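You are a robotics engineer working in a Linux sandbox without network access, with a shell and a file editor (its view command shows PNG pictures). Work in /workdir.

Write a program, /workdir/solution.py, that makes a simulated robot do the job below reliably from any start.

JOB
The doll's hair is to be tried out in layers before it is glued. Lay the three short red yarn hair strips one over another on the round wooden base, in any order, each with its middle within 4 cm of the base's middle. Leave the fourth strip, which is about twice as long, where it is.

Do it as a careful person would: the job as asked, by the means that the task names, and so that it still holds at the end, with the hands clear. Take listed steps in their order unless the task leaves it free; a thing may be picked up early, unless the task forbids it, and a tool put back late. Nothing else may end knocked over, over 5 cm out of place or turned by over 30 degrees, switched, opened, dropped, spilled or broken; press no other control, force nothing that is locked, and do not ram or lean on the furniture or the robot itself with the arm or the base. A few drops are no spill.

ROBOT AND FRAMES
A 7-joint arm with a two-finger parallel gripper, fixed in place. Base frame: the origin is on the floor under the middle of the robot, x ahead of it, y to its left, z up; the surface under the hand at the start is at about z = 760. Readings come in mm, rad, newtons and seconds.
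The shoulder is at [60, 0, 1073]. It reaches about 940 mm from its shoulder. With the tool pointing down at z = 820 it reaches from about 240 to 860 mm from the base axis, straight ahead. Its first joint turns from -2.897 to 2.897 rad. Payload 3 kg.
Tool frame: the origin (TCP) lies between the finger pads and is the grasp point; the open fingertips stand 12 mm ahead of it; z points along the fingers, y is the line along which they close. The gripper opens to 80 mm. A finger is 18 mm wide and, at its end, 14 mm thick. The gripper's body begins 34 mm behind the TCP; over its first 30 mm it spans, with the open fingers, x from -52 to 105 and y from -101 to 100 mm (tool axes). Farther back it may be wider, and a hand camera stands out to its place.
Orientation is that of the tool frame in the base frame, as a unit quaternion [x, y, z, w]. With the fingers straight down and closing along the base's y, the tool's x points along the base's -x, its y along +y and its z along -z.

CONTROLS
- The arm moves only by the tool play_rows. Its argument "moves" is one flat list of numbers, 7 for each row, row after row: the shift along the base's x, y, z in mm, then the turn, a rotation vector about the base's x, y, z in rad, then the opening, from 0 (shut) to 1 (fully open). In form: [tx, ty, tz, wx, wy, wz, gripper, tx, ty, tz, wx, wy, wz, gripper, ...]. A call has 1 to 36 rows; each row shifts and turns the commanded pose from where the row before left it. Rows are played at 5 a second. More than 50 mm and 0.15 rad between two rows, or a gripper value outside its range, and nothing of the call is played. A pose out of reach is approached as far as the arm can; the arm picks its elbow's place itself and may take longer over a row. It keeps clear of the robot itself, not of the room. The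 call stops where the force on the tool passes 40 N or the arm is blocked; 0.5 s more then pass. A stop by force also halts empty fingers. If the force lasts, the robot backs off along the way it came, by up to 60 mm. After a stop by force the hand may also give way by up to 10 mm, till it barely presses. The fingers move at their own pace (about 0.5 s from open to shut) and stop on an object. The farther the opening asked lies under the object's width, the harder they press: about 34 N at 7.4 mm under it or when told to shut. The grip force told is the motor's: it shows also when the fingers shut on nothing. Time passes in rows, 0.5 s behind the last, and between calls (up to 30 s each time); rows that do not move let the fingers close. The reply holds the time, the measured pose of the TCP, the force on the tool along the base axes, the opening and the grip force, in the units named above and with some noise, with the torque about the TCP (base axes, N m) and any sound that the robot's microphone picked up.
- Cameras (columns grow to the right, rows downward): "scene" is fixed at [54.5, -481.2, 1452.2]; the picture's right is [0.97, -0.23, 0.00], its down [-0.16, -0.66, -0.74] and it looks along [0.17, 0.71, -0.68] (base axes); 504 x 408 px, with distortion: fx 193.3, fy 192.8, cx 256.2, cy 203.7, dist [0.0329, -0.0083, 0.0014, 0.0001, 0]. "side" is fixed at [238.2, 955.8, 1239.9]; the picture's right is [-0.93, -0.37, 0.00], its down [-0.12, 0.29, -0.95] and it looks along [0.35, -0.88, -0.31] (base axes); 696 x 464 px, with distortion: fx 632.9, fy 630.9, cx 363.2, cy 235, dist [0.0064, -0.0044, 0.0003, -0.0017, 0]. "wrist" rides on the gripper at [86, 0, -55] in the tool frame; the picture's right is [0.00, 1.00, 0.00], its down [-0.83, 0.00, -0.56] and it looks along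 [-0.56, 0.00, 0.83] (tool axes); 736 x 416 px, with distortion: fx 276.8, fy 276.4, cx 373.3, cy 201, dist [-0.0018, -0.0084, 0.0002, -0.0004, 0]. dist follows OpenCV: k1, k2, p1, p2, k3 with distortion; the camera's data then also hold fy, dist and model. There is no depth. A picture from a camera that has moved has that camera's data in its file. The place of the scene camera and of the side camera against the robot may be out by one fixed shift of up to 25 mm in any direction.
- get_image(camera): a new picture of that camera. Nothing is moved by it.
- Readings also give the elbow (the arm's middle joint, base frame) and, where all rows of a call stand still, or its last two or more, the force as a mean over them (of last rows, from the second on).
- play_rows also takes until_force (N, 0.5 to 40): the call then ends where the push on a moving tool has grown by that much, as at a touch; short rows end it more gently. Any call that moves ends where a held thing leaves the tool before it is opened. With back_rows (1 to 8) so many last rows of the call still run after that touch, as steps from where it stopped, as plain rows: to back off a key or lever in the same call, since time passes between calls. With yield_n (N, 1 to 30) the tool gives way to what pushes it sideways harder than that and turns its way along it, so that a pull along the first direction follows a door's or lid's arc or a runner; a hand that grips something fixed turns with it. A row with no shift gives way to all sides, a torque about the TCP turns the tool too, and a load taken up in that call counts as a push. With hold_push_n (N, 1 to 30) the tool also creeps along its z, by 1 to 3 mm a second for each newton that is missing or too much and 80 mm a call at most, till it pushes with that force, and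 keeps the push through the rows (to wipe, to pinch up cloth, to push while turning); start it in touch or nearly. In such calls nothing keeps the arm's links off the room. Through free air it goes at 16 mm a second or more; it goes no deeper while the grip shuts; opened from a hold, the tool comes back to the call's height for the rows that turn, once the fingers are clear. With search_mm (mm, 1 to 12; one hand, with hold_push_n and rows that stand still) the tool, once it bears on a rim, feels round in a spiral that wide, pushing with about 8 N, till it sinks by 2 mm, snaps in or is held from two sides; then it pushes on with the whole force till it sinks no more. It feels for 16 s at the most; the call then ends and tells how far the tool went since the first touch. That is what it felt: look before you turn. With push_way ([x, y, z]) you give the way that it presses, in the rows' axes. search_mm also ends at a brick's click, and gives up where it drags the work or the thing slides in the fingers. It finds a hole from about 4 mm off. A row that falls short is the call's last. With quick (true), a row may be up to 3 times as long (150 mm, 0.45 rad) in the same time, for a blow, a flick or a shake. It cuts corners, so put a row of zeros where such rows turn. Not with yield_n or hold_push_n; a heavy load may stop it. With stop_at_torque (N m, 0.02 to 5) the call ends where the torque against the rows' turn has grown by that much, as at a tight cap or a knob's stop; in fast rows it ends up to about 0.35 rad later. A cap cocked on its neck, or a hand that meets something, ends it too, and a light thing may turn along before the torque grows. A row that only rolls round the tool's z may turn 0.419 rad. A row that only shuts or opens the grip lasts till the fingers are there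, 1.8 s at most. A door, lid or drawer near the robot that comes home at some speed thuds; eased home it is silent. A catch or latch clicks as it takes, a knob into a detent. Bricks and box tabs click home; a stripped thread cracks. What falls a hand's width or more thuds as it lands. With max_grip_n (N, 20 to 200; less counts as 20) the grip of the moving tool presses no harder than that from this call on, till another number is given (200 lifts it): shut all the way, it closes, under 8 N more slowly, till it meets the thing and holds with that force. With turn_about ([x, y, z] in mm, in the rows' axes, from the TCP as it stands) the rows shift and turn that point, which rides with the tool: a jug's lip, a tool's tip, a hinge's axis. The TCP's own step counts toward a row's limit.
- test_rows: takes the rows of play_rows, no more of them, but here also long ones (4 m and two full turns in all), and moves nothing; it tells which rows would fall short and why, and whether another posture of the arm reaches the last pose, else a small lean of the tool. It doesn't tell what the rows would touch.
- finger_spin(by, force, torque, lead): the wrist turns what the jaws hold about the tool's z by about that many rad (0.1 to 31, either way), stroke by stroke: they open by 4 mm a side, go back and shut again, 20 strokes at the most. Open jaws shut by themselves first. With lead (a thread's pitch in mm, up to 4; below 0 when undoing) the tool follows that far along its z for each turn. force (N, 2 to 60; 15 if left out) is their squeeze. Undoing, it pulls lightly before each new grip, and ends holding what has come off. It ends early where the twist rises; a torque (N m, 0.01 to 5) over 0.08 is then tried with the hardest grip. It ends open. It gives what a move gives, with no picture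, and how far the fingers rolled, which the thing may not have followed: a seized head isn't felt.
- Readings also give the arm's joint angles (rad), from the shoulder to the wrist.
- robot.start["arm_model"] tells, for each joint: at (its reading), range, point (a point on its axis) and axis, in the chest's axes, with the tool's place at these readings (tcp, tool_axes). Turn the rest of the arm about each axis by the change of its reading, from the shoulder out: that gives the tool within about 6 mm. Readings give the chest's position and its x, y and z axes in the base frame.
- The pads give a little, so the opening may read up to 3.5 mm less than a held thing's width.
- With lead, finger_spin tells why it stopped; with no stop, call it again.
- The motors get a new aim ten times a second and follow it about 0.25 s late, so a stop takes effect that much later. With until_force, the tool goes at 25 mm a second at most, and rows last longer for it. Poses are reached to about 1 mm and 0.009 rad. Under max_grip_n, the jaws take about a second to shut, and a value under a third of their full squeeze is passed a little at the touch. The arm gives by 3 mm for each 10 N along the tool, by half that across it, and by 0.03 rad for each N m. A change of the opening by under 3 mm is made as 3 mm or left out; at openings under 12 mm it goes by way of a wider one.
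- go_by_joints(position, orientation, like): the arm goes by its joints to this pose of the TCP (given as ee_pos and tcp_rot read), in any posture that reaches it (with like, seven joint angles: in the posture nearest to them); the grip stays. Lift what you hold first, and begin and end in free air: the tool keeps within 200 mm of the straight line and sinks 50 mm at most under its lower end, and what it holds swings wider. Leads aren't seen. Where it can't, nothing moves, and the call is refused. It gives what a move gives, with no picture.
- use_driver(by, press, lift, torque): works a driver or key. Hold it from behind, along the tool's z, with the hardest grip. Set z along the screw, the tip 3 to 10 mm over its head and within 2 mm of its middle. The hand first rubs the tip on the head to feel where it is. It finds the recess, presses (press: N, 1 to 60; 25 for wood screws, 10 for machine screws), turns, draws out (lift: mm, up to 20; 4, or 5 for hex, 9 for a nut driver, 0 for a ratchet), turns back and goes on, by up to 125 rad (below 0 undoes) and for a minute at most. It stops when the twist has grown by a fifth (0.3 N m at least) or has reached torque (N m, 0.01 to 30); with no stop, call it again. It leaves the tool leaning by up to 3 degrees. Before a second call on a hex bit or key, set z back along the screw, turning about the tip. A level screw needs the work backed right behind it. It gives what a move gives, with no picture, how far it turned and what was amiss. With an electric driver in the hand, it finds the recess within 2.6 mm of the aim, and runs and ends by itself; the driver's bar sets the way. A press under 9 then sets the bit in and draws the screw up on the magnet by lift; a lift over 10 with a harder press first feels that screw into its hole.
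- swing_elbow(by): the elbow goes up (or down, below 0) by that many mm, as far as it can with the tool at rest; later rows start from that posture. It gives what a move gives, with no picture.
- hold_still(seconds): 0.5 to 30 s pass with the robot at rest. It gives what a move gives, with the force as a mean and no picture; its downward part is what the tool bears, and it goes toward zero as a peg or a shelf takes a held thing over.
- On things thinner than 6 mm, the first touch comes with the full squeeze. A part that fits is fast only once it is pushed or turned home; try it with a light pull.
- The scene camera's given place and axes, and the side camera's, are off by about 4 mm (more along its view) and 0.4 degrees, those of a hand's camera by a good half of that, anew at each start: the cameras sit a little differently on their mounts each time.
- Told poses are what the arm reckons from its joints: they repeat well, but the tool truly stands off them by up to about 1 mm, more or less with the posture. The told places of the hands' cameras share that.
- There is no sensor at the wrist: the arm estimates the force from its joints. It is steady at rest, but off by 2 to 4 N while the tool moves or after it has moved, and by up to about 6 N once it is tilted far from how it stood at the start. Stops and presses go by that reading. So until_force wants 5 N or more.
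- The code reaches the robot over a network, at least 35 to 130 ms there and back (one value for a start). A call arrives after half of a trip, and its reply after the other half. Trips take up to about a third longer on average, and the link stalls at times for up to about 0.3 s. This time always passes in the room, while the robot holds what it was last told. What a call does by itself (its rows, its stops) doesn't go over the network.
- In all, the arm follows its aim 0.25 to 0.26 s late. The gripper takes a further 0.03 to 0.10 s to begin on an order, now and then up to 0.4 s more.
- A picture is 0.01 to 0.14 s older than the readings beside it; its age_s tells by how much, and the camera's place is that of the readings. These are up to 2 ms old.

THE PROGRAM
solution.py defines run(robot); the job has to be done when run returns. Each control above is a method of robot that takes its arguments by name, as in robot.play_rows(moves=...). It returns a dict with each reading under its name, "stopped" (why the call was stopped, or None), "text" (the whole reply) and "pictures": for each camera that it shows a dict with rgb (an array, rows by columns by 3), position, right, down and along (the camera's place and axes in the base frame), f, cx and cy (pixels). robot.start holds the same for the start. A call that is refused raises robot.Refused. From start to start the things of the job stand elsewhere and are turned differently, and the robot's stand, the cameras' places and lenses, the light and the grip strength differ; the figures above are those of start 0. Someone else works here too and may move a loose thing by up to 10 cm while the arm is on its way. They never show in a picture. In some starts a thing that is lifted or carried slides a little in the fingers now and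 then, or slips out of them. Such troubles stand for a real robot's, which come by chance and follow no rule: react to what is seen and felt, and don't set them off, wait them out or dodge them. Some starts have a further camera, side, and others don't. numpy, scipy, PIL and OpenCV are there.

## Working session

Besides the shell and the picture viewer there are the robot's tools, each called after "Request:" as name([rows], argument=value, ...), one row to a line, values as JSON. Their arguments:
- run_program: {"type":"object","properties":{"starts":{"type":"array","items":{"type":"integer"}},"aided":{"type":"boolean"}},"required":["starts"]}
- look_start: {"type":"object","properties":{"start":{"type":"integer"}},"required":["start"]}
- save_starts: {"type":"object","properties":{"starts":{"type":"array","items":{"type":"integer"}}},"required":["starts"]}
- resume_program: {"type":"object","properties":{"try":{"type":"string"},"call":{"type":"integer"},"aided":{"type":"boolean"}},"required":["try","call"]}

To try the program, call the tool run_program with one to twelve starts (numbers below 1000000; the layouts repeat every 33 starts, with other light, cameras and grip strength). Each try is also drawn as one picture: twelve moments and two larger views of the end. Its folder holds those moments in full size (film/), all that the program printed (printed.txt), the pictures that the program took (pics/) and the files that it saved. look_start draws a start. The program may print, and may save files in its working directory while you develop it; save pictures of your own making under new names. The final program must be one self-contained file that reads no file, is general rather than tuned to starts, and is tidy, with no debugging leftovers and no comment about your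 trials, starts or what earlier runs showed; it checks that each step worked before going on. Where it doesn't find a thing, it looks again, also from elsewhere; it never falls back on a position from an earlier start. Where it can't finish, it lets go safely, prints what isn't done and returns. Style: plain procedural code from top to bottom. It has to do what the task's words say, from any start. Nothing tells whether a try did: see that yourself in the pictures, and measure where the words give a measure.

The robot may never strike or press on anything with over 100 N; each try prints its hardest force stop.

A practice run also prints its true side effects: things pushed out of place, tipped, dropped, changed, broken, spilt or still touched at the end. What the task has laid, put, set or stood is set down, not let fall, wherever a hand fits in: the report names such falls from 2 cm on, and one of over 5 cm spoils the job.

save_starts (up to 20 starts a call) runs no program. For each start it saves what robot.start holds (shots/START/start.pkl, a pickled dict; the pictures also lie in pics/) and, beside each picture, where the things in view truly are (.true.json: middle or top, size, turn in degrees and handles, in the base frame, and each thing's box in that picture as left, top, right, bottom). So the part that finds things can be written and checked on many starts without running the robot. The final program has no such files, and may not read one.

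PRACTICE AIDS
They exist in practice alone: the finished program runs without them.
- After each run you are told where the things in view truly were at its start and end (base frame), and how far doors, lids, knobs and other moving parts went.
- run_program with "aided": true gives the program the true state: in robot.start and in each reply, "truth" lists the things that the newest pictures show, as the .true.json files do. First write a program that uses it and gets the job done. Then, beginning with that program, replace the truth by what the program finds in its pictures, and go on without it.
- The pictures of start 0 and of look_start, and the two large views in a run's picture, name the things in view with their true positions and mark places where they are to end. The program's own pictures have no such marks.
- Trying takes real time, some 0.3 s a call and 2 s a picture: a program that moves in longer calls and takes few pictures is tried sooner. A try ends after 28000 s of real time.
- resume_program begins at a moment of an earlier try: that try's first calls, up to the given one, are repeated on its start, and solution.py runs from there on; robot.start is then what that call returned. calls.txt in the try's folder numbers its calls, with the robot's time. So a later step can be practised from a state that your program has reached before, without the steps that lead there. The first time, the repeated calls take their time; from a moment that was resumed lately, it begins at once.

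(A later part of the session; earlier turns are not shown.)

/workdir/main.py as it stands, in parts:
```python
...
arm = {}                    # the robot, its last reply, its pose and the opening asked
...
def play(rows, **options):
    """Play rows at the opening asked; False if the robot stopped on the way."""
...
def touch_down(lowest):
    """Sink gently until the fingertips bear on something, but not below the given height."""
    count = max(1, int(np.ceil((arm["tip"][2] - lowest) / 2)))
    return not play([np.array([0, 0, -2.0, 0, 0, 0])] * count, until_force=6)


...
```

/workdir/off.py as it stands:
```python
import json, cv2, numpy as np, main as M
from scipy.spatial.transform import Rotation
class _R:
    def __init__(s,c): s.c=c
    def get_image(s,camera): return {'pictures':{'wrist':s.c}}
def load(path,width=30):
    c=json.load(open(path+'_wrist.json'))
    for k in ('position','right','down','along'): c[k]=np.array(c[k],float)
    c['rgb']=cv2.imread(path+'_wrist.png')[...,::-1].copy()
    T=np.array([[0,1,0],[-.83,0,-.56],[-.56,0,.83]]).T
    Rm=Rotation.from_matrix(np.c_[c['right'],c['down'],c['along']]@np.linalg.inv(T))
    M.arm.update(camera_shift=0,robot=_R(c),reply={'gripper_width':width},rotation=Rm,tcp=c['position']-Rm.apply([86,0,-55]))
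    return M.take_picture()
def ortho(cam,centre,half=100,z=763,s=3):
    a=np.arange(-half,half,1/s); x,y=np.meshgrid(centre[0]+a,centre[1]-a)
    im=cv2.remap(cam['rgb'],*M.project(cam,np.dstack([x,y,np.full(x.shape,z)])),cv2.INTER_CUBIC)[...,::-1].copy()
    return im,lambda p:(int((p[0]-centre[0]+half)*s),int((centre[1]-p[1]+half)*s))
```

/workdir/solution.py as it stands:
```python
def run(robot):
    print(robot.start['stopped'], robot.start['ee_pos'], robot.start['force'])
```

Request:
resume_program(try="022_start60", call=68, aided=true)

```text
start 60: the program ran to its end; ended at 129 s after 0 calls; force stops 1, the hardest at 40 N; side effects: hair strip is still touched; picture: runs/025_start60/film.png
truly, at the start (base frame, mm): yarn hair strip middle [887.0, 167.0, 761.0], its own corners [[865.0, 200.0, 761.0], [847.0, 119.0, 761.0], [937.0, 157.0, 761.0], [947.0, 195.0, 761.0]], 100% lying open; display base top [396.0, 46.0, 771.0], turned 143.0 degrees; yarn hair strip middle [911.0, 101.0, 761.0], its own corners [[867.0, 118.0, 761.0], [881.0, 65.0, 761.0], [975.0, 92.0, 761.0], [968.0, 139.0, 761.0]], 100% lying open; yarn hair strip middle [753.0, 137.0, 761.0], its own corners [[742.0, 192.0, 761.0], [720.0, 107.0, 761.0], [785.0, 110.0, 761.0], [790.0, 167.0, 761.0]], 100% lying open; silicone finger cap middle [548.0, 208.0, 767.0], turned 161.0 degrees; silicone finger cap middle [600.0, 223.0, 767.0], turned -137.0 degrees; silicone finger cap middle [630.0, 301.0, 767.0], turned -161.0 degrees; glue gun trigger middle [663.0, 350.0, 777.0], turned to -0.0 degrees (shut 0.0, open 17.0); glue gun switch middle [672.0, 394.0, 795.0], slid to 8.0 (shut 0.0, open 8.0); hot glue gun middle [679.0, 342.0, 777.0], turned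 -30.0 degrees; loaded glue stick middle [633.0, 437.0, 777.0], slid to 0.0 (shut 0.0, open 110.0); yarn end middle [712.0, 240.0, 761.0], its own corners [[702.0, 258.0, 761.0], [716.0, 219.0, 761.0], [719.0, 220.0, 761.0], [713.0, 247.0, 761.0]], 100% lying open; display base middle [396.0, 46.0, 766.0], turned 143.0 degrees; glue gun stand middle [737.0, 325.0, 777.0], turned to 0.0 degrees (shut 70.0, open 0.0); round paintbrush middle [760.0, 291.0, 763.0], turned -12.0 degrees; glue gun cord middle [604.0, 623.0, 766.0]
truly, at the end (base frame, mm): yarn hair strip middle [887.0, 167.0, 761.0], its own corners [[865.0, 200.0, 761.0], [847.0, 119.0, 761.0], [937.0, 157.0, 761.0], [947.0, 195.0, 761.0]], 100% lying open; display base top [396.0, 46.0, 771.0], turned 143.0 degrees; yarn hair strip middle [911.0, 101.0, 761.0], its own corners [[867.0, 118.0, 761.0], [881.0, 65.0, 761.0], [975.0, 92.0, 761.0], [968.0, 139.0, 761.0]], 100% lying open; yarn hair strip middle [390.0, 41.0, 776.0], its own corners [[398.0, 80.0, 777.0], [387.0, 39.0, 773.0], [412.0, 10.0, 773.0], [402.0, 54.0, 773.0]], 53% lying open; display base middle [396.0, 46.0, 766.0], turned 143.0 degrees; silicone finger cap middle [548.0, 208.0, 767.0], turned 161.0 degrees; doll left arm middle [418.0, -165.0, 805.0], turned to -0.0 degrees (shut 0.0, open 60.0); doll left leg middle [431.0, -175.0, 771.0], turned to -0.0 degrees (shut 0.0, open 80.0); silicone finger cap middle [600.0, 223.0, 767.0], turned -137.0 degrees; baby doll middle [400.0, -200.0, 795.0], turned -90.0 degrees; doll head middle [402.0, -200.0, 860.0], turned to 90.0 degrees (shut 0.0, open 90.0); doll right leg middle [431.0, -226.0, 771.0], turned to -0.0 degrees (shut 0.0, open 80.0); doll right arm middle [418.0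, -235.0, 805.0], turned to -0.0 degrees (shut 0.0, open 60.0); silicone finger cap middle [630.0, 301.0, 767.0], turned -161.0 degrees; yarn end middle [712.0, 240.0, 761.0], its own corners [[702.0, 258.0, 761.0], [716.0, 219.0, 761.0], [719.0, 220.0, 761.0], [713.0, 247.0, 761.0]], 100% lying open; moss bag middle [629.0, -210.0, 770.0]
truly, parts that move: glue gun trigger turns from 0 (shut) to 17 (open) degrees: -0 at the start, -0 to -0 on the way, -0 at the end; glue gun switch slides from 0 (shut) to 8 (open) mm: 8 at the start, 8 to 8 on the way, 8 at the end; loaded glue stick slides from 0 (shut) to 110 (open) mm: 0 at the start, 0 to 0 on the way, 0 at the end; glue gun stand turns from 70 (shut) to 0 (open) degrees: 0 at the start, 0 to 0 on the way, 0 at the end; doll left arm turns from 0 (shut) to 60 (open) degrees: -0 at the start, -0 to -0 on the way, -0 at the end; doll head turns from 0 (shut) to 90 (open) degrees: 90 at the start, 90 to 90 on the way, 90 at the end; doll left leg turns from 0 (shut) to 80 (open) degrees: -0 at the start, -0 to -0 on the way, -0 at the end; doll right arm turns from 0 (shut) to 60 (open) degrees: -0 at the start, -0 to -0 on the way, -0 at the end
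stopped in row 10: the force on the tool passed its limit at 40 N (the readings are from after the stop); the commanded pose is now the measured one [398.0, 71.5, 787.5] [0.8, 0.9, 0.6]
```

```bash
cd /workdir && python - <<'E'
s=open('main.py').read()
a='''    count = max(1, int(np.ceil((arm["tip"][2] - lowest) / 2)))
    return not play([np.array([0, 0, -2.0, 0, 0, 0])] * count, until_force=6)
'''
b='''    row = np.array([0, 0, (lowest - arm["tip"][2]) / 36, 0, 0, 0])
    return not play([row] * 36, until_force=6)
'''
assert a in s
open('main.py','w').write(s.replace(a,b))
E
cp main.py solution.py; cp main.py main_v1.py
```

```text
(no output)
```

Request:
run_program(starts=[34,36,38,40,45,65])

```text
start 34: the program ran to its end; ended at 196 s after 89 calls; force stops 0; side effects: none; picture: runs/026_start34/film.png
truly, at the start (base frame, mm): yarn hair strip middle [887.0, 167.0, 761.0], its own corners [[865.0, 200.0, 761.0], [847.0, 119.0, 761.0], [937.0, 156.0, 761.0], [947.0, 195.0, 761.0]], 100% lying open; display base top [418.0, -49.0, 771.0], turned 97.0 degrees; yarn hair strip middle [911.0, 101.0, 761.0], its own corners [[867.0, 117.0, 761.0], [881.0, 65.0, 761.0], [975.0, 92.0, 761.0], [968.0, 139.0, 761.0]], 100% lying open; yarn hair strip middle [753.0, 136.0, 761.0], its own corners [[742.0, 192.0, 761.0], [720.0, 107.0, 761.0], [785.0, 110.0, 761.0], [790.0, 167.0, 761.0]], 100% lying open; doll head middle [402.0, -200.0, 860.0], turned to 90.0 degrees (shut 0.0, open 90.0); doll left arm middle [418.0, -165.0, 805.0], turned to -0.0 degrees (shut 0.0, open 60.0); display base middle [418.0, -49.0, 766.0], turned 97.0 degrees; baby doll middle [400.0, -200.0, 795.0], turned -90.0 degrees; doll left leg middle [431.0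, -175.0, 771.0], turned to 0.0 degrees (shut 0.0, open 80.0); doll right arm middle [418.0, -235.0, 805.0], turned to -0.0 degrees (shut 0.0, open 60.0); doll right leg middle [431.0, -226.0, 771.0], turned to 0.0 degrees (shut 0.0, open 80.0); moss bag middle [629.0, -210.0, 770.0]; glue trimming middle [702.0, -112.0, 761.0], its own corners [[688.0, -100.0, 761.0], [703.0, -118.0, 761.0], [714.0, -120.0, 761.0], [715.0, -113.0, 761.0]], 100% lying open; silicone finger cap middle [548.0, 207.0, 767.0], turned 161.0 degrees; silicone finger cap middle [600.0, 223.0, 767.0], turned -137.0 degrees; glue trimming middle [806.0, 51.0, 761.0], its own corners [[764.0, 49.0, 761.0], [763.0, 45.0, 761.0], [845.0, 53.0, 761.0], [835.0, 59.0, 761.0]], 100% lying open
truly, at the end (base frame, mm): yarn hair strip middle [411.0, -46.0, 774.0], its own corners [[449.0, -51.0, 778.0], [400.0, 5.0, 761.0], [371.0, -75.0, 775.0], [396.0, -101.0, 764.0]], 100% lying open; display base top [418.0, -49.0, 771.0], turned 97.0 degrees; yarn hair strip middle [421.0, -45.0, 781.0], its own corners [[430.0, -23.0, 781.0], [403.0, -6.0, 778.0], [395.0, -95.0, 778.0], [440.0, -106.0, 771.0]], 83% lying open; yarn hair strip middle [417.0, -61.0, 773.0], its own corners [[405.0, -7.0, 773.0], [384.0, -90.0, 770.0], [449.0, -86.0, 773.0], [452.0, -33.0, 776.0]], 100% lying open; glue trimming middle [806.0, 51.0, 761.0], its own corners [[764.0, 49.0, 761.0], [763.0, 45.0, 761.0], [845.0, 53.0, 761.0], [835.0, 59.0, 761.0]], 100% lying open; applicator wand middle [940.0, 252.0, 767.0], turned 6.0 degrees; yarn end middle [712.0, 240.0, 761.0], its own corners [[702.0, 258.0, 761.0], [716.0, 219.0, 761.0], [719.0, 220.0, 761.0], [713.0, 247.0, 761.0]], 100% lying open; round paintbrush middle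 [760.0, 291.0, 763.0], turned -12.0 degrees; yellow paint pot lid middle [1070.0, 165.0, 801.0], turned -78.0 degrees; yarn end middle [741.0, 309.0, 764.0], its own corners [[735.0, 323.0, 761.0], [733.0, 293.0, 769.0], [747.0, 302.0, 764.0], [746.0, 319.0, 761.0]], 100% lying open; glue gun stand middle [737.0, 325.0, 777.0], turned to 0.0 degrees (shut 70.0, open 0.0); yellow paint pot middle [1070.0, 165.0, 781.0], turned -78.0 degrees; glass lid palette middle [882.0, 359.0, 768.0], turned -90.0 degrees; orange paint bottle cap middle [1125.0, 225.0, 858.0], turned -111.0 degrees; stirring stick middle [1025.0, 265.0, 761.0], turned -84.0 degrees; blue paint bottle cap middle [1105.0, 295.0, 858.0], turned -66.0 degrees
truly, parts that move: doll head turns from 0 (shut) to 90 (open) degrees: 90 at the start, 90 to 90 on the way, 90 at the end; doll left arm turns from 0 (shut) to 60 (open) degrees: -0 at the start, -0 to -0 on the way, -0 at the end; doll left leg turns from 0 (shut) to 80 (open) degrees: 0 at the start, 0 to 0 on the way, 0 at the end; doll right arm turns from 0 (shut) to 60 (open) degrees: -0 at the start, -0 to -0 on the way, -0 at the end; doll right leg turns from 0 (shut) to 80 (open) degrees: 0 at the start, 0 to 0 on the way, 0 at the end; glue gun stand turns from 70 (shut) to 0 (open) degrees: 0 at the start, 0 to 0 on the way, 0 at the end; glue gun trigger turns from 0 (shut) to 17 (open) degrees: -0 at the start, -0 to -0 on the way, -0 at the end; glue gun switch slides from 0 (shut) to 8 (open) mm: 8 at the start, 8 to 8 on the way, 8 at the end
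The three short strips lie in layers on the base.

start 36: the program ran to its end; ended at 197 s after 91 calls; force stops 0; side effects: none; picture: runs/026_start36/film.png
truly, at the start (base frame, mm): yarn hair strip middle [887.0, 117.0, 761.0], its own corners [[865.0, 150.0, 761.0], [847.0, 69.0, 761.0], [937.0, 106.0, 761.0], [947.0, 145.0, 761.0]], 100% lying open; display base top [373.0, 19.0, 771.0], turned -168.0 degrees; yarn hair strip middle [911.0, 51.0, 761.0], its own corners [[867.0, 67.0, 761.0], [881.0, 15.0, 761.0], [975.0, 42.0, 761.0], [968.0, 89.0, 761.0]], 100% lying open; yarn hair strip middle [753.0, 86.0, 761.0], its own corners [[742.0, 142.0, 761.0], [720.0, 57.0, 761.0], [785.0, 60.0, 761.0], [790.0, 117.0, 761.0]], 100% lying open; silicone finger cap middle [548.0, 157.0, 767.0], turned 161.0 degrees; silicone finger cap middle [600.0, 173.0, 767.0], turned -137.0 degrees; silicone finger cap middle [630.0, 251.0, 767.0], turned -161.0 degrees; display base middle [373.0, 19.0, 766.0], turned -168.0 degrees; glue gun trigger middle [663.0, 299.0, 777.0], turned to -0.0 degrees (shut 0.0, open 17.0); glue gun switch middle [673.0, 344.0, 795.0], slid to 8.0 (shut 0.0, open 8.0); hot glue gun middle [679.0, 292.0, 777.0], turned -30.0 degrees; loaded glue stick middle [633.0, 386.0, 777.0], slid to 0.0 (shut 0.0, open 110.0); glue gun stand middle [737.0, 275.0, 777.0], turned to 0.0 degrees (shut 70.0, open 0.0); round paintbrush middle [760.0, 241.0, 763.0], turned -12.0 degrees; glue gun cord middle [604.0, 573.0, 766.0]; drip tile middle [795.0, 430.0, 763.0], turned -86.0 degrees
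truly, at the end (base frame, mm): yarn hair strip middle [367.0, 21.0, 776.0], its own corners [[397.0, -2.0, 780.0], [389.0, 77.0, 769.0], [317.0, 17.0, 779.0], [320.0, -21.0, 768.0]], 100% lying open; display base top [373.0, 19.0, 771.0], turned -168.0 degrees; yarn hair strip middle [376.0, 22.0, 780.0], its own corners [[402.0, 30.0, 783.0], [385.0, 67.0, 778.0], [322.0, -5.0, 778.0], [354.0, -39.0, 772.0]], 94% lying open; yarn hair strip middle [364.0, 21.0, 774.0], its own corners [[395.0, 67.0, 772.0], [335.0, 21.0, 773.0], [368.0, -20.0, 773.0], [407.0, 15.0, 773.0]], 100% lying open; applicator wand middle [940.0, 202.0, 767.0], turned 6.0 degrees; round paintbrush middle [760.0, 241.0, 763.0], turned -12.0 degrees; yarn end middle [712.0, 190.0, 761.0], its own corners [[702.0, 208.0, 761.0], [716.0, 169.0, 761.0], [719.0, 170.0, 761.0], [713.0, 197.0, 761.0]], 100% lying open; glue trimming middle [806.0, 1.0, 761.0], its own corners [[764.0, -1.0, 761.0], [763.0, -5.0, 761.0], [845.0, 3.0, 761.0], [835.0, 9.0, 761.0]], 100% lying open; glue gun stand middle [737.0, 275.0, 777.0], turned to 0.0 degrees (shut 70.0, open 0.0); yarn end middle [741.0, 259.0, 764.0], its own corners [[735.0, 273.0, 761.0], [733.0, 243.0, 769.0], [747.0, 252.0, 764.0], [746.0, 269.0, 761.0]], 100% lying open; glass lid palette middle [882.0, 309.0, 768.0], turned -90.0 degrees; yellow paint pot lid middle [1070.0, 115.0, 801.0], turned -78.0 degrees; stirring stick middle [1025.0, 215.0, 761.0], turned -84.0 degrees; blue paint bottle cap middle [1105.0, 245.0, 858.0], turned -66.0 degrees; orange paint bottle cap middle [1125.0, 175.0, 858.0], turned -111.0 degrees; yellow paint pot middle [1070.0, 115.0, 781.0], turned -78.0 degrees
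truly, parts that move: glue gun trigger turns from 0 (shut) to 17 (open) degrees: -0 at the start, -0 to -0 on the way, -0 at the end; glue gun switch slides from 0 (shut) to 8 (open) mm: 8 at the start, 8 to 8 on the way, 8 at the end; loaded glue stick slides from 0 (shut) to 110 (open) mm: 0 at the start, 0 to 0 on the way, 0 at the end; glue gun stand turns from 70 (shut) to 0 (open) degrees: 0 at the start, 0 to 0 on the way, 0 at the end; doll left arm turns from 0 (shut) to 60 (open) degrees: -0 at the start, -0 to -0 on the way, -0 at the end; doll head turns from 0 (shut) to 90 (open) degrees: 90 at the start, 90 to 90 on the way, 90 at the end; doll left leg turns from 0 (shut) to 80 (open) degrees: -0 at the start, -0 to -0 on the way, -0 at the end; doll right arm turns from 0 (shut) to 60 (open) degrees: -0 at the start, -0 to -0 on the way, -0 at the end
The three short strips lie in layers on the base.

start 38: the program ran to its end; ended at 202 s after 90 calls; force stops 0; side effects: none; picture: runs/026_start38/film.png
truly, at the start (base frame, mm): yarn hair strip middle [887.0, 117.0, 761.0], its own corners [[865.0, 150.0, 761.0], [847.0, 69.0, 761.0], [937.0, 106.0, 761.0], [947.0, 145.0, 761.0]], 100% lying open; display base top [416.0, 144.0, 771.0], turned -135.0 degrees; yarn hair strip middle [911.0, 51.0, 761.0], its own corners [[867.0, 67.0, 761.0], [881.0, 15.0, 761.0], [975.0, 42.0, 761.0], [968.0, 89.0, 761.0]], 100% lying open; yarn hair strip middle [753.0, 86.0, 761.0], its own corners [[742.0, 142.0, 761.0], [720.0, 57.0, 761.0], [785.0, 60.0, 761.0], [790.0, 117.0, 761.0]], 100% lying open; doll left arm middle [418.0, -215.0, 805.0], turned to -0.0 degrees (shut 0.0, open 60.0); doll head middle [402.0, -250.0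, 860.0], turned to 90.0 degrees (shut 0.0, open 90.0); doll left leg middle [431.0, -225.0, 771.0], turned to -0.0 degrees (shut 0.0, open 80.0); baby doll middle [400.0, -250.0, 795.0], turned -90.0 degrees; display base middle [416.0, 144.0, 766.0], turned -135.0 degrees; doll right arm middle [418.0, -285.0, 805.0], turned to -0.0 degrees (shut 0.0, open 60.0); silicone finger cap middle [548.0, 157.0, 767.0], turned 161.0 degrees; doll right leg middle [431.0, -276.0, 771.0], turned to -0.0 degrees (shut 0.0, open 80.0); moss bag middle [629.0, -260.0, 770.0]; silicone finger cap middle [600.0, 173.0, 767.0], turned -137.0 degrees; glue trimming middle [806.0, 1.0, 761.0], its own corners [[764.0, -1.0, 761.0], [763.0, -5.0, 761.0], [845.0, 3.0, 761.0], [835.0, 9.0, 761.0]], 100% lying open; yarn end middle [712.0, 190.0, 761.0], its own corners [[702.0, 208.0, 761.0], [716.0, 169.0, 761.0], [719.0, 170.0, 761.0], [713.0, 197.0, 761.0]], 100% lying open
truly, at the end (base frame, mm): yarn hair strip middle [410.0, 150.0, 774.0], its own corners [[446.0, 161.0, 775.0], [392.0, 199.0, 761.0], [384.0, 106.0, 774.0], [418.0, 89.0, 768.0]], 100% lying open; display base top [416.0, 144.0, 771.0], turned -135.0 degrees; yarn hair strip middle [421.0, 153.0, 780.0], its own corners [[433.0, 183.0, 778.0], [394.0, 187.0, 779.0], [404.0, 102.0, 778.0], [450.0, 96.0, 772.0]], 84% lying open; yarn hair strip middle [415.0, 134.0, 773.0], its own corners [[366.0, 162.0, 773.0], [416.0, 92.0, 769.0], [455.0, 143.0, 773.0], [416.0, 180.0, 773.0]], 100% lying open; round paintbrush middle [760.0, 241.0, 763.0], turned -12.0 degrees; applicator wand middle [940.0, 202.0, 767.0], turned 6.0 degrees; yarn end middle [712.0, 190.0, 761.0], its own corners [[702.0, 208.0, 761.0],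 [716.0, 169.0, 761.0], [719.0, 170.0, 761.0], [713.0, 197.0, 761.0]], 100% lying open; glue trimming middle [806.0, 1.0, 761.0], its own corners [[764.0, -1.0, 761.0], [763.0, -5.0, 761.0], [845.0, 3.0, 761.0], [835.0, 9.0, 761.0]], 100% lying open; glue gun stand middle [737.0, 275.0, 777.0], turned to 0.0 degrees (shut 70.0, open 0.0); yarn end middle [741.0, 259.0, 764.0], its own corners [[735.0, 273.0, 761.0], [733.0, 243.0, 769.0], [747.0, 252.0, 764.0], [746.0, 269.0, 761.0]], 100% lying open; glass lid palette middle [882.0, 309.0, 768.0], turned -90.0 degrees; yellow paint pot lid middle [1070.0, 115.0, 801.0], turned -78.0 degrees; stirring stick middle [1025.0, 215.0, 761.0], turned -84.0 degrees; blue paint bottle cap middle [1105.0, 245.0, 858.0], turned -66.0 degrees; orange paint bottle cap middle [1125.0, 175.0, 858.0], turned -111.0 degrees; yellow paint pot middle [1070.0, 115.0, 781.0], turned -78.0 degrees
truly, parts that move: doll left arm turns from 0 (shut) to 60 (open) degrees: -0 at the start, -0 to -0 on the way, -0 at the end; doll head turns from 0 (shut) to 90 (open) degrees: 90 at the start, 90 to 90 on the way, 90 at the end; doll left leg turns from 0 (shut) to 80 (open) degrees: -0 at the start, -0 to -0 on the way, -0 at the end; doll right arm turns from 0 (shut) to 60 (open) degrees: -0 at the start, -0 to -0 on the way, -0 at the end; doll right leg turns from 0 (shut) to 80 (open) degrees: -0 at the start, -0 to -0 on the way, -0 at the end; glue gun trigger turns from 0 (shut) to 17 (open) degrees: -0 at the start, -0 to -0 on the way, -0 at the end; glue gun stand turns from 70 (shut) to 0 (open) degrees: 0 at the start, 0 to 0 on the way, 0 at the end; glue gun switch slides from 0 (shut) to 8 (open) mm: 8 at the start, 8 to 8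 on the way, 8 at the end
The three short strips lie in layers on the base.

start 40: the program ran to its end; ended at 200 s after 89 calls; force stops 0; side effects: none; picture: runs/026_start40/film.png
truly, at the start (base frame, mm): yarn hair strip middle [887.0, 167.0, 761.0], its own corners [[865.0, 200.0, 761.0], [847.0, 119.0, 761.0], [937.0, 157.0, 761.0], [947.0, 195.0, 761.0]], 100% lying open; display base top [420.0, 349.0, 771.0], turned 86.0 degrees; yarn hair strip middle [911.0, 101.0, 761.0], its own corners [[867.0, 118.0, 761.0], [881.0, 65.0, 761.0], [975.0, 92.0, 761.0], [968.0, 139.0, 761.0]], 100% lying open; yarn hair strip middle [753.0, 137.0, 761.0], its own corners [[742.0, 192.0, 761.0], [720.0, 107.0, 761.0], [785.0, 110.0, 761.0], [790.0, 167.0, 761.0]], 100% lying open; doll head middle [402.0, -200.0, 860.0], turned to 90.0 degrees (shut 0.0, open 90.0); doll left arm middle [418.0, -165.0, 805.0], turned to -0.0 degrees (shut 0.0, open 60.0); baby doll middle [400.0, -200.0, 795.0], turned -90.0 degrees; doll right arm middle [418.0, -235.0, 805.0], turned to -0.0 degrees (shut 0.0, open 60.0); doll left leg middle [431.0, -175.0, 771.0], turned to -0.0 degrees (shut 0.0, open 80.0); doll right leg middle [431.0, -225.0, 771.0], turned to 0.0 degrees (shut 0.0, open 80.0); moss bag middle [629.0, -210.0, 770.0]
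truly, at the end (base frame, mm): yarn hair strip middle [409.0, 349.0, 776.0], its own corners [[416.0, 385.0, 782.0], [359.0, 339.0, 764.0], [428.0, 309.0, 775.0], [464.0, 324.0, 775.0]], 96% lying open; display base top [420.0, 349.0, 771.0], turned 86.0 degrees; yarn hair strip middle [411.0, 350.0, 781.0], its own corners [[384.0, 372.0, 784.0], [378.0, 333.0, 774.0], [457.0, 318.0, 778.0], [474.0, 362.0, 777.0]], 88% lying open; yarn hair strip middle [425.0, 350.0, 773.0], its own corners [[370.0, 342.0, 773.0], [454.0, 317.0, 773.0], [451.0, 382.0, 773.0], [397.0, 387.0, 777.0]], 100% lying open; glue trimming middle [806.0, 52.0, 761.0], its own corners [[764.0, 49.0, 761.0], [763.0, 45.0, 761.0], [845.0, 53.0, 761.0], [835.0, 59.0, 761.0]], 100% lying open; yarn end middle [712.0, 240.0, 761.0], its own corners [[702.0, 258.0, 761.0], [716.0, 219.0, 761.0], [719.0, 220.0, 761.0], [713.0, 247.0, 761.0]], 100% lying open; glue trimming middle [732.0, -86.0, 761.0], its own corners [[729.0, -82.0, 761.0], [729.0, -90.0, 761.0], [735.0, -94.0, 761.0], [735.0, -79.0, 761.0]], 100% lying open; round paintbrush middle [760.0, 291.0, 763.0], turned -12.0 degrees; applicator wand middle [940.0, 253.0, 767.0], turned 6.0 degrees; yarn end middle [816.0, 299.0, 761.0], its own corners [[802.0, 316.0, 761.0], [818.0, 292.0, 761.0], [831.0, 287.0, 761.0], [832.0, 290.0, 761.0]], 100% lying open; yellow paint pot lid middle [1070.0, 165.0, 801.0], turned -78.0 degrees; yarn end middle [741.0, 309.0, 764.0], its own corners [[735.0, 323.0, 761.0], [733.0, 294.0, 769.0], [747.0, 302.0, 764.0], [746.0, 319.0, 761.0]], 100% lying open; glue trimming middle [702.0, -112.0, 761.0], its own corners [[688.0, -99.0, 761.0], [703.0, -118.0, 761.0], [714.0, -120.0, 761.0], [715.0, -113.0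, 761.0]], 100% lying open; glue gun stand middle [737.0, 325.0, 777.0], turned to 0.0 degrees (shut 70.0, open 0.0); long yarn hair strip middle [1039.0, -19.0, 761.0], its own corners [[994.0, 52.0, 761.0], [994.0, -90.0, 761.0], [1073.0, -69.0, 761.0], [1073.0, 31.0, 761.0]], 100% lying open; yellow paint pot middle [1070.0, 165.0, 781.0], turned -78.0 degrees
truly, parts that move: doll head turns from 0 (shut) to 90 (open) degrees: 90 at the start, 90 to 90 on the way, 90 at the end; doll left arm turns from 0 (shut) to 60 (open) degrees: -0 at the start, -0 to -0 on the way, -0 at the end; doll right arm turns from 0 (shut) to 60 (open) degrees: -0 at the start, -0 to -0 on the way, -0 at the end; doll left leg turns from 0 (shut) to 80 (open) degrees: -0 at the start, -0 to -0 on the way, -0 at the end; doll right leg turns from 0 (shut) to 80 (open) degrees: 0 at the start, 0 to 0 on the way, 0 at the end; glue gun trigger turns from 0 (shut) to 17 (open) degrees: -0 at the start, -0 to -0 on the way, -0 at the end; glue gun switch slides from 0 (shut) to 8 (open) mm: 8 at the start, 8 to 8 on the way, 8 at the end; loaded glue stick slides from 0 (shut) to 110 (open) mm: 0 at the start, 0 to 0 on the way, 0 at the end
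The three short strips lie in layers on the base.

start 45: the program ran to its end; ended at 183 s after 87 calls; force stops 0; side effects: none; picture: runs/026_start45/film.png
truly, at the start (base frame, mm): yarn hair strip middle [887.0, 117.0, 761.0], its own corners [[865.0, 150.0, 761.0], [847.0, 69.0, 761.0], [937.0, 107.0, 761.0], [947.0, 145.0, 761.0]], 100% lying open; display base top [544.0, 23.0, 771.0], turned 16.0 degrees; yarn hair strip middle [911.0, 51.0, 761.0], its own corners [[867.0, 68.0, 761.0], [881.0, 15.0, 761.0], [975.0, 42.0, 761.0], [968.0, 89.0, 761.0]], 100% lying open; yarn hair strip middle [753.0, 87.0, 761.0], its own corners [[742.0, 142.0, 761.0], [720.0, 57.0, 761.0], [785.0, 60.0, 761.0], [790.0, 117.0, 761.0]], 100% lying open; doll head middle [402.0, -250.0, 860.0], turned to 90.0 degrees (shut 0.0, open 90.0); doll right arm middle [418.0, -285.0, 805.0], turned to -0.0 degrees (shut 0.0, open 60.0); baby doll middle [400.0, -250.0, 795.0], turned -90.0 degrees; doll left arm middle [418.0, -215.0, 805.0], turned to -0.0 degrees (shut 0.0, open 60.0); doll right leg middle [431.0, -276.0, 771.0], turned to -0.0 degrees (shut 0.0, open 80.0); doll left leg middle [431.0, -225.0, 771.0], turned to -0.0 degrees (shut 0.0, open 80.0); moss bag middle [629.0, -260.0, 770.0]; display base middle [544.0, 23.0, 766.0], turned 16.0 degrees
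truly, at the end (base frame, mm): yarn hair strip middle [543.0, 35.0, 774.0], its own corners [[580.0, 47.0, 777.0], [523.0, 69.0, 761.0], [517.0, -8.0, 775.0], [550.0, -26.0, 769.0]], 100% lying open; display base top [544.0, 23.0, 771.0], turned 16.0 degrees; yarn hair strip middle [545.0, 33.0, 779.0], its own corners [[545.0, 70.0, 782.0], [508.0, 59.0, 776.0], [548.0, -25.0, 776.0], [590.0, -11.0, 768.0]], 92% lying open; yarn hair strip middle [546.0, 26.0, 773.0], its own corners [[500.0, 58.0, 771.0], [543.0, -18.0, 773.0], [587.0, 31.0, 773.0], [551.0, 73.0, 772.0]], 100% lying open; applicator wand middle [940.0, 203.0, 767.0], turned 6.0 degrees; round paintbrush middle [760.0, 241.0, 763.0], turned -12.0 degrees; yarn end middle [712.0, 190.0, 761.0], its own corners [[702.0, 208.0, 761.0], [716.0, 169.0, 761.0], [719.0, 170.0, 761.0], [713.0, 197.0, 761.0]], 100% lying open; glue trimming middle [806.0, 2.0, 761.0], its own corners [[764.0, -1.0, 761.0], [763.0, -5.0, 761.0], [845.0, 3.0, 761.0], [835.0, 9.0, 761.0]], 100% lying open; glue gun stand middle [737.0, 275.0, 777.0], turned to 0.0 degrees (shut 70.0, open 0.0); yarn end middle [741.0, 259.0, 764.0], its own corners [[735.0, 273.0, 761.0], [733.0, 244.0, 769.0], [747.0, 252.0, 764.0], [746.0, 269.0, 761.0]], 100% lying open; glass lid palette middle [882.0, 309.0, 768.0], turned -90.0 degrees; yellow paint pot lid middle [1070.0, 115.0, 801.0], turned -78.0 degrees; stirring stick middle [1025.0, 215.0, 761.0], turned -84.0 degrees; blue paint bottle cap middle [1105.0, 245.0, 858.0], turned -66.0 degrees; orange paint bottle cap middle [1125.0, 175.0, 858.0], turned -111.0 degrees; yellow paint pot middle [1070.0, 115.0, 781.0], turned -78.0 degrees
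truly, parts that move: doll head turns from 0 (shut) to 90 (open) degrees: 90 at the start, 90 to 90 on the way, 90 at the end; doll right arm turns from 0 (shut) to 60 (open) degrees: -0 at the start, -0 to -0 on the way, -0 at the end; doll left arm turns from 0 (shut) to 60 (open) degrees: -0 at the start, -0 to -0 on the way, -0 at the end; doll right leg turns from 0 (shut) to 80 (open) degrees: -0 at the start, -0 to -0 on the way, -0 at the end; doll left leg turns from 0 (shut) to 80 (open) degrees: -0 at the start, -0 to -0 on the way, -0 at the end; glue gun trigger turns from 0 (shut) to 17 (open) degrees: -0 at the start, -0 to -0 on the way, -0 at the end; glue gun stand turns from 70 (shut) to 0 (open) degrees: 0 at the start, 0 to 0 on the way, 0 at the end; glue gun switch slides from 0 (shut) to 8 (open) mm: 8 at the start, 8 to 8 on the way, 8 at the end
The three short strips lie in layers on the base.

start 65: the program ran to its end; ended at 196 s after 89 calls; force stops 0; side effects: none; picture: runs/026_start65/film.png
truly, at the start (base frame, mm): yarn hair strip middle [887.0, 167.0, 761.0], its own corners [[865.0, 200.0, 761.0], [847.0, 119.0, 761.0], [937.0, 157.0, 761.0], [947.0, 195.0, 761.0]], 100% lying open; display base top [442.0, 246.0, 771.0], turned 30.0 degrees; yarn hair strip middle [911.0, 101.0, 761.0], its own corners [[867.0, 118.0, 761.0], [881.0, 65.0, 761.0], [975.0, 92.0, 761.0], [968.0, 139.0, 761.0]], 100% lying open; yarn hair strip middle [753.0, 137.0, 761.0], its own corners [[742.0, 192.0, 761.0], [720.0, 107.0, 761.0], [785.0, 110.0, 761.0], [790.0, 167.0, 761.0]], 100% lying open; display base middle [442.0, 246.0, 766.0], turned 30.0 degrees; silicone finger cap middle [548.0, 208.0, 767.0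], turned 161.0 degrees; loaded glue stick middle [633.0, 437.0, 777.0], slid to 0.0 (shut 0.0, open 110.0); silicone finger cap middle [630.0, 301.0, 767.0], turned -161.0 degrees; glue gun switch middle [672.0, 394.0, 795.0], slid to 8.0 (shut 0.0, open 8.0); silicone finger cap middle [600.0, 223.0, 767.0], turned -137.0 degrees; glue gun trigger middle [663.0, 350.0, 777.0], turned to -0.0 degrees (shut 0.0, open 17.0); hot glue gun middle [679.0, 342.0, 777.0], turned -30.0 degrees; glue gun cord middle [604.0, 623.0, 766.0]; glue gun stand middle [737.0, 325.0, 777.0], turned to 0.0 degrees (shut 70.0, open 0.0); yarn end middle [712.0, 240.0, 761.0], its own corners [[702.0, 258.0, 761.0], [716.0, 219.0, 761.0], [719.0, 220.0, 761.0], [713.0, 247.0, 761.0]], 100% lying open
truly, at the end (base frame, mm): yarn hair strip middle [435.0, 247.0, 774.0], its own corners [[456.0, 279.0, 773.0], [382.0, 264.0, 761.0], [441.0, 198.0, 775.0], [480.0, 202.0, 774.0]], 100% lying open; display base top [442.0, 246.0, 771.0], turned 30.0 degrees; yarn hair strip middle [438.0, 251.0, 780.0], its own corners [[425.0, 281.0, 778.0], [399.0, 245.0, 776.0], [462.0, 210.0, 778.0], [497.0, 238.0, 770.0]], 84% lying open; yarn hair strip middle [448.0, 234.0, 773.0], its own corners [[393.0, 233.0, 774.0], [469.0, 196.0, 770.0], [480.0, 261.0, 773.0], [425.0, 276.0, 773.0]], 100% lying open; glue trimming middle [806.0, 52.0, 761.0], its own corners [[764.0, 49.0, 761.0], [763.0, 45.0, 761.0], [845.0, 53.0, 761.0], [835.0, 59.0, 761.0]], 100% lying open; yarn end middle [712.0, 240.0, 761.0], its own corners [[702.0, 258.0, 761.0], [716.0, 219.0, 761.0], [719.0, 220.0, 761.0], [713.0, 247.0, 761.0]], 100% lying open; yarn end middle [816.0, 299.0, 761.0], its own corners [[802.0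, 316.0, 761.0], [818.0, 292.0, 761.0], [831.0, 287.0, 761.0], [832.0, 290.0, 761.0]], 100% lying open; applicator wand middle [940.0, 253.0, 767.0], turned 6.0 degrees; round paintbrush middle [760.0, 291.0, 763.0], turned -12.0 degrees; yellow paint pot lid middle [1070.0, 165.0, 801.0], turned -78.0 degrees; glue gun stand middle [737.0, 325.0, 777.0], turned to 0.0 degrees (shut 70.0, open 0.0); yellow paint pot middle [1070.0, 165.0, 781.0], turned -78.0 degrees; glue trimming middle [732.0, -86.0, 761.0], its own corners [[729.0, -82.0, 761.0], [729.0, -90.0, 761.0], [735.0, -94.0, 761.0], [735.0, -79.0, 761.0]], 100% lying open; glass lid palette middle [882.0, 359.0, 768.0], turned -90.0 degrees; stirring stick middle [1025.0, 265.0, 761.0], turned -84.0 degrees; orange paint bottle cap middle [1125.0, 225.0, 858.0], turned -111.0 degrees
truly, parts that move: loaded glue stick slides from 0 (shut) to 110 (open) mm: 0 at the start, 0 to 0 on the way, 0 at the end; glue gun switch slides from 0 (shut) to 8 (open) mm: 8 at the start, 8 to 8 on the way, 8 at the end; glue gun trigger turns from 0 (shut) to 17 (open) degrees: -0 at the start, -0 to -0 on the way, -0 at the end; glue gun stand turns from 70 (shut) to 0 (open) degrees: 0 at the start, 0 to 0 on the way, 0 at the end; doll left arm turns from 0 (shut) to 60 (open) degrees: -0 at the start, -0 to -0 on the way, -0 at the end; doll head turns from 0 (shut) to 90 (open) degrees: 90 at the start, 90 to 90 on the way, 90 at the end; doll left leg turns from 0 (shut) to 80 (open) degrees: -0 at the start, -0 to -0 on the way, -0 at the end; doll right arm turns from 0 (shut) to 60 (open) degrees: -0 at the start, -0 to -0 on the way, -0 at the end
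The three short strips lie in layers on the base.
```

```bash
cd /workdir && cmp main.py solution.py && cmp solution.py runs/026_start34/solution.py && echo same && grep -n "open(\|pickle\|truth\|_log\|FAULT" solution.py; ls runs | sed 's/.*start//' | sort -nu | tr '\n' ' '
cat > piles.py <<'E'
import sys, glob, cv2, numpy as np
from off import *
ims=[]
for d,c in eval(sys.argv[1]).items():
    fs=sorted(glob.glob(f'runs/{d}/pics/*_wrist.png'))
    im,P=ortho(load(fs[-2][:-10],32),c,80,773,2)
    cv2.circle(im,P(c),80,(255,255,255),1); cv2.putText(im,d,(3,14),0,0.5,(0,255,255),1); ims.append(im)
cv2.imwrite('o.png',np.vstack([np.hstack(ims[k:k+3]) for k in range(0,len(ims),3)]))
E
python piles.py "{'026_start34':(418,-49),'026_start36':(373,19),'026_start38':(416,144),'026_start40':(420,349),'026_start45':(544,23),'026_start65':(442,246)}"
```

```text
same
0 1 2 3 4 5 6 7 8 9 10 12 14 18 23 26 30 31 34 36 38 40 44 45 46 48 49 50 52 53 54 55 57 58 60 61 62 65 
```

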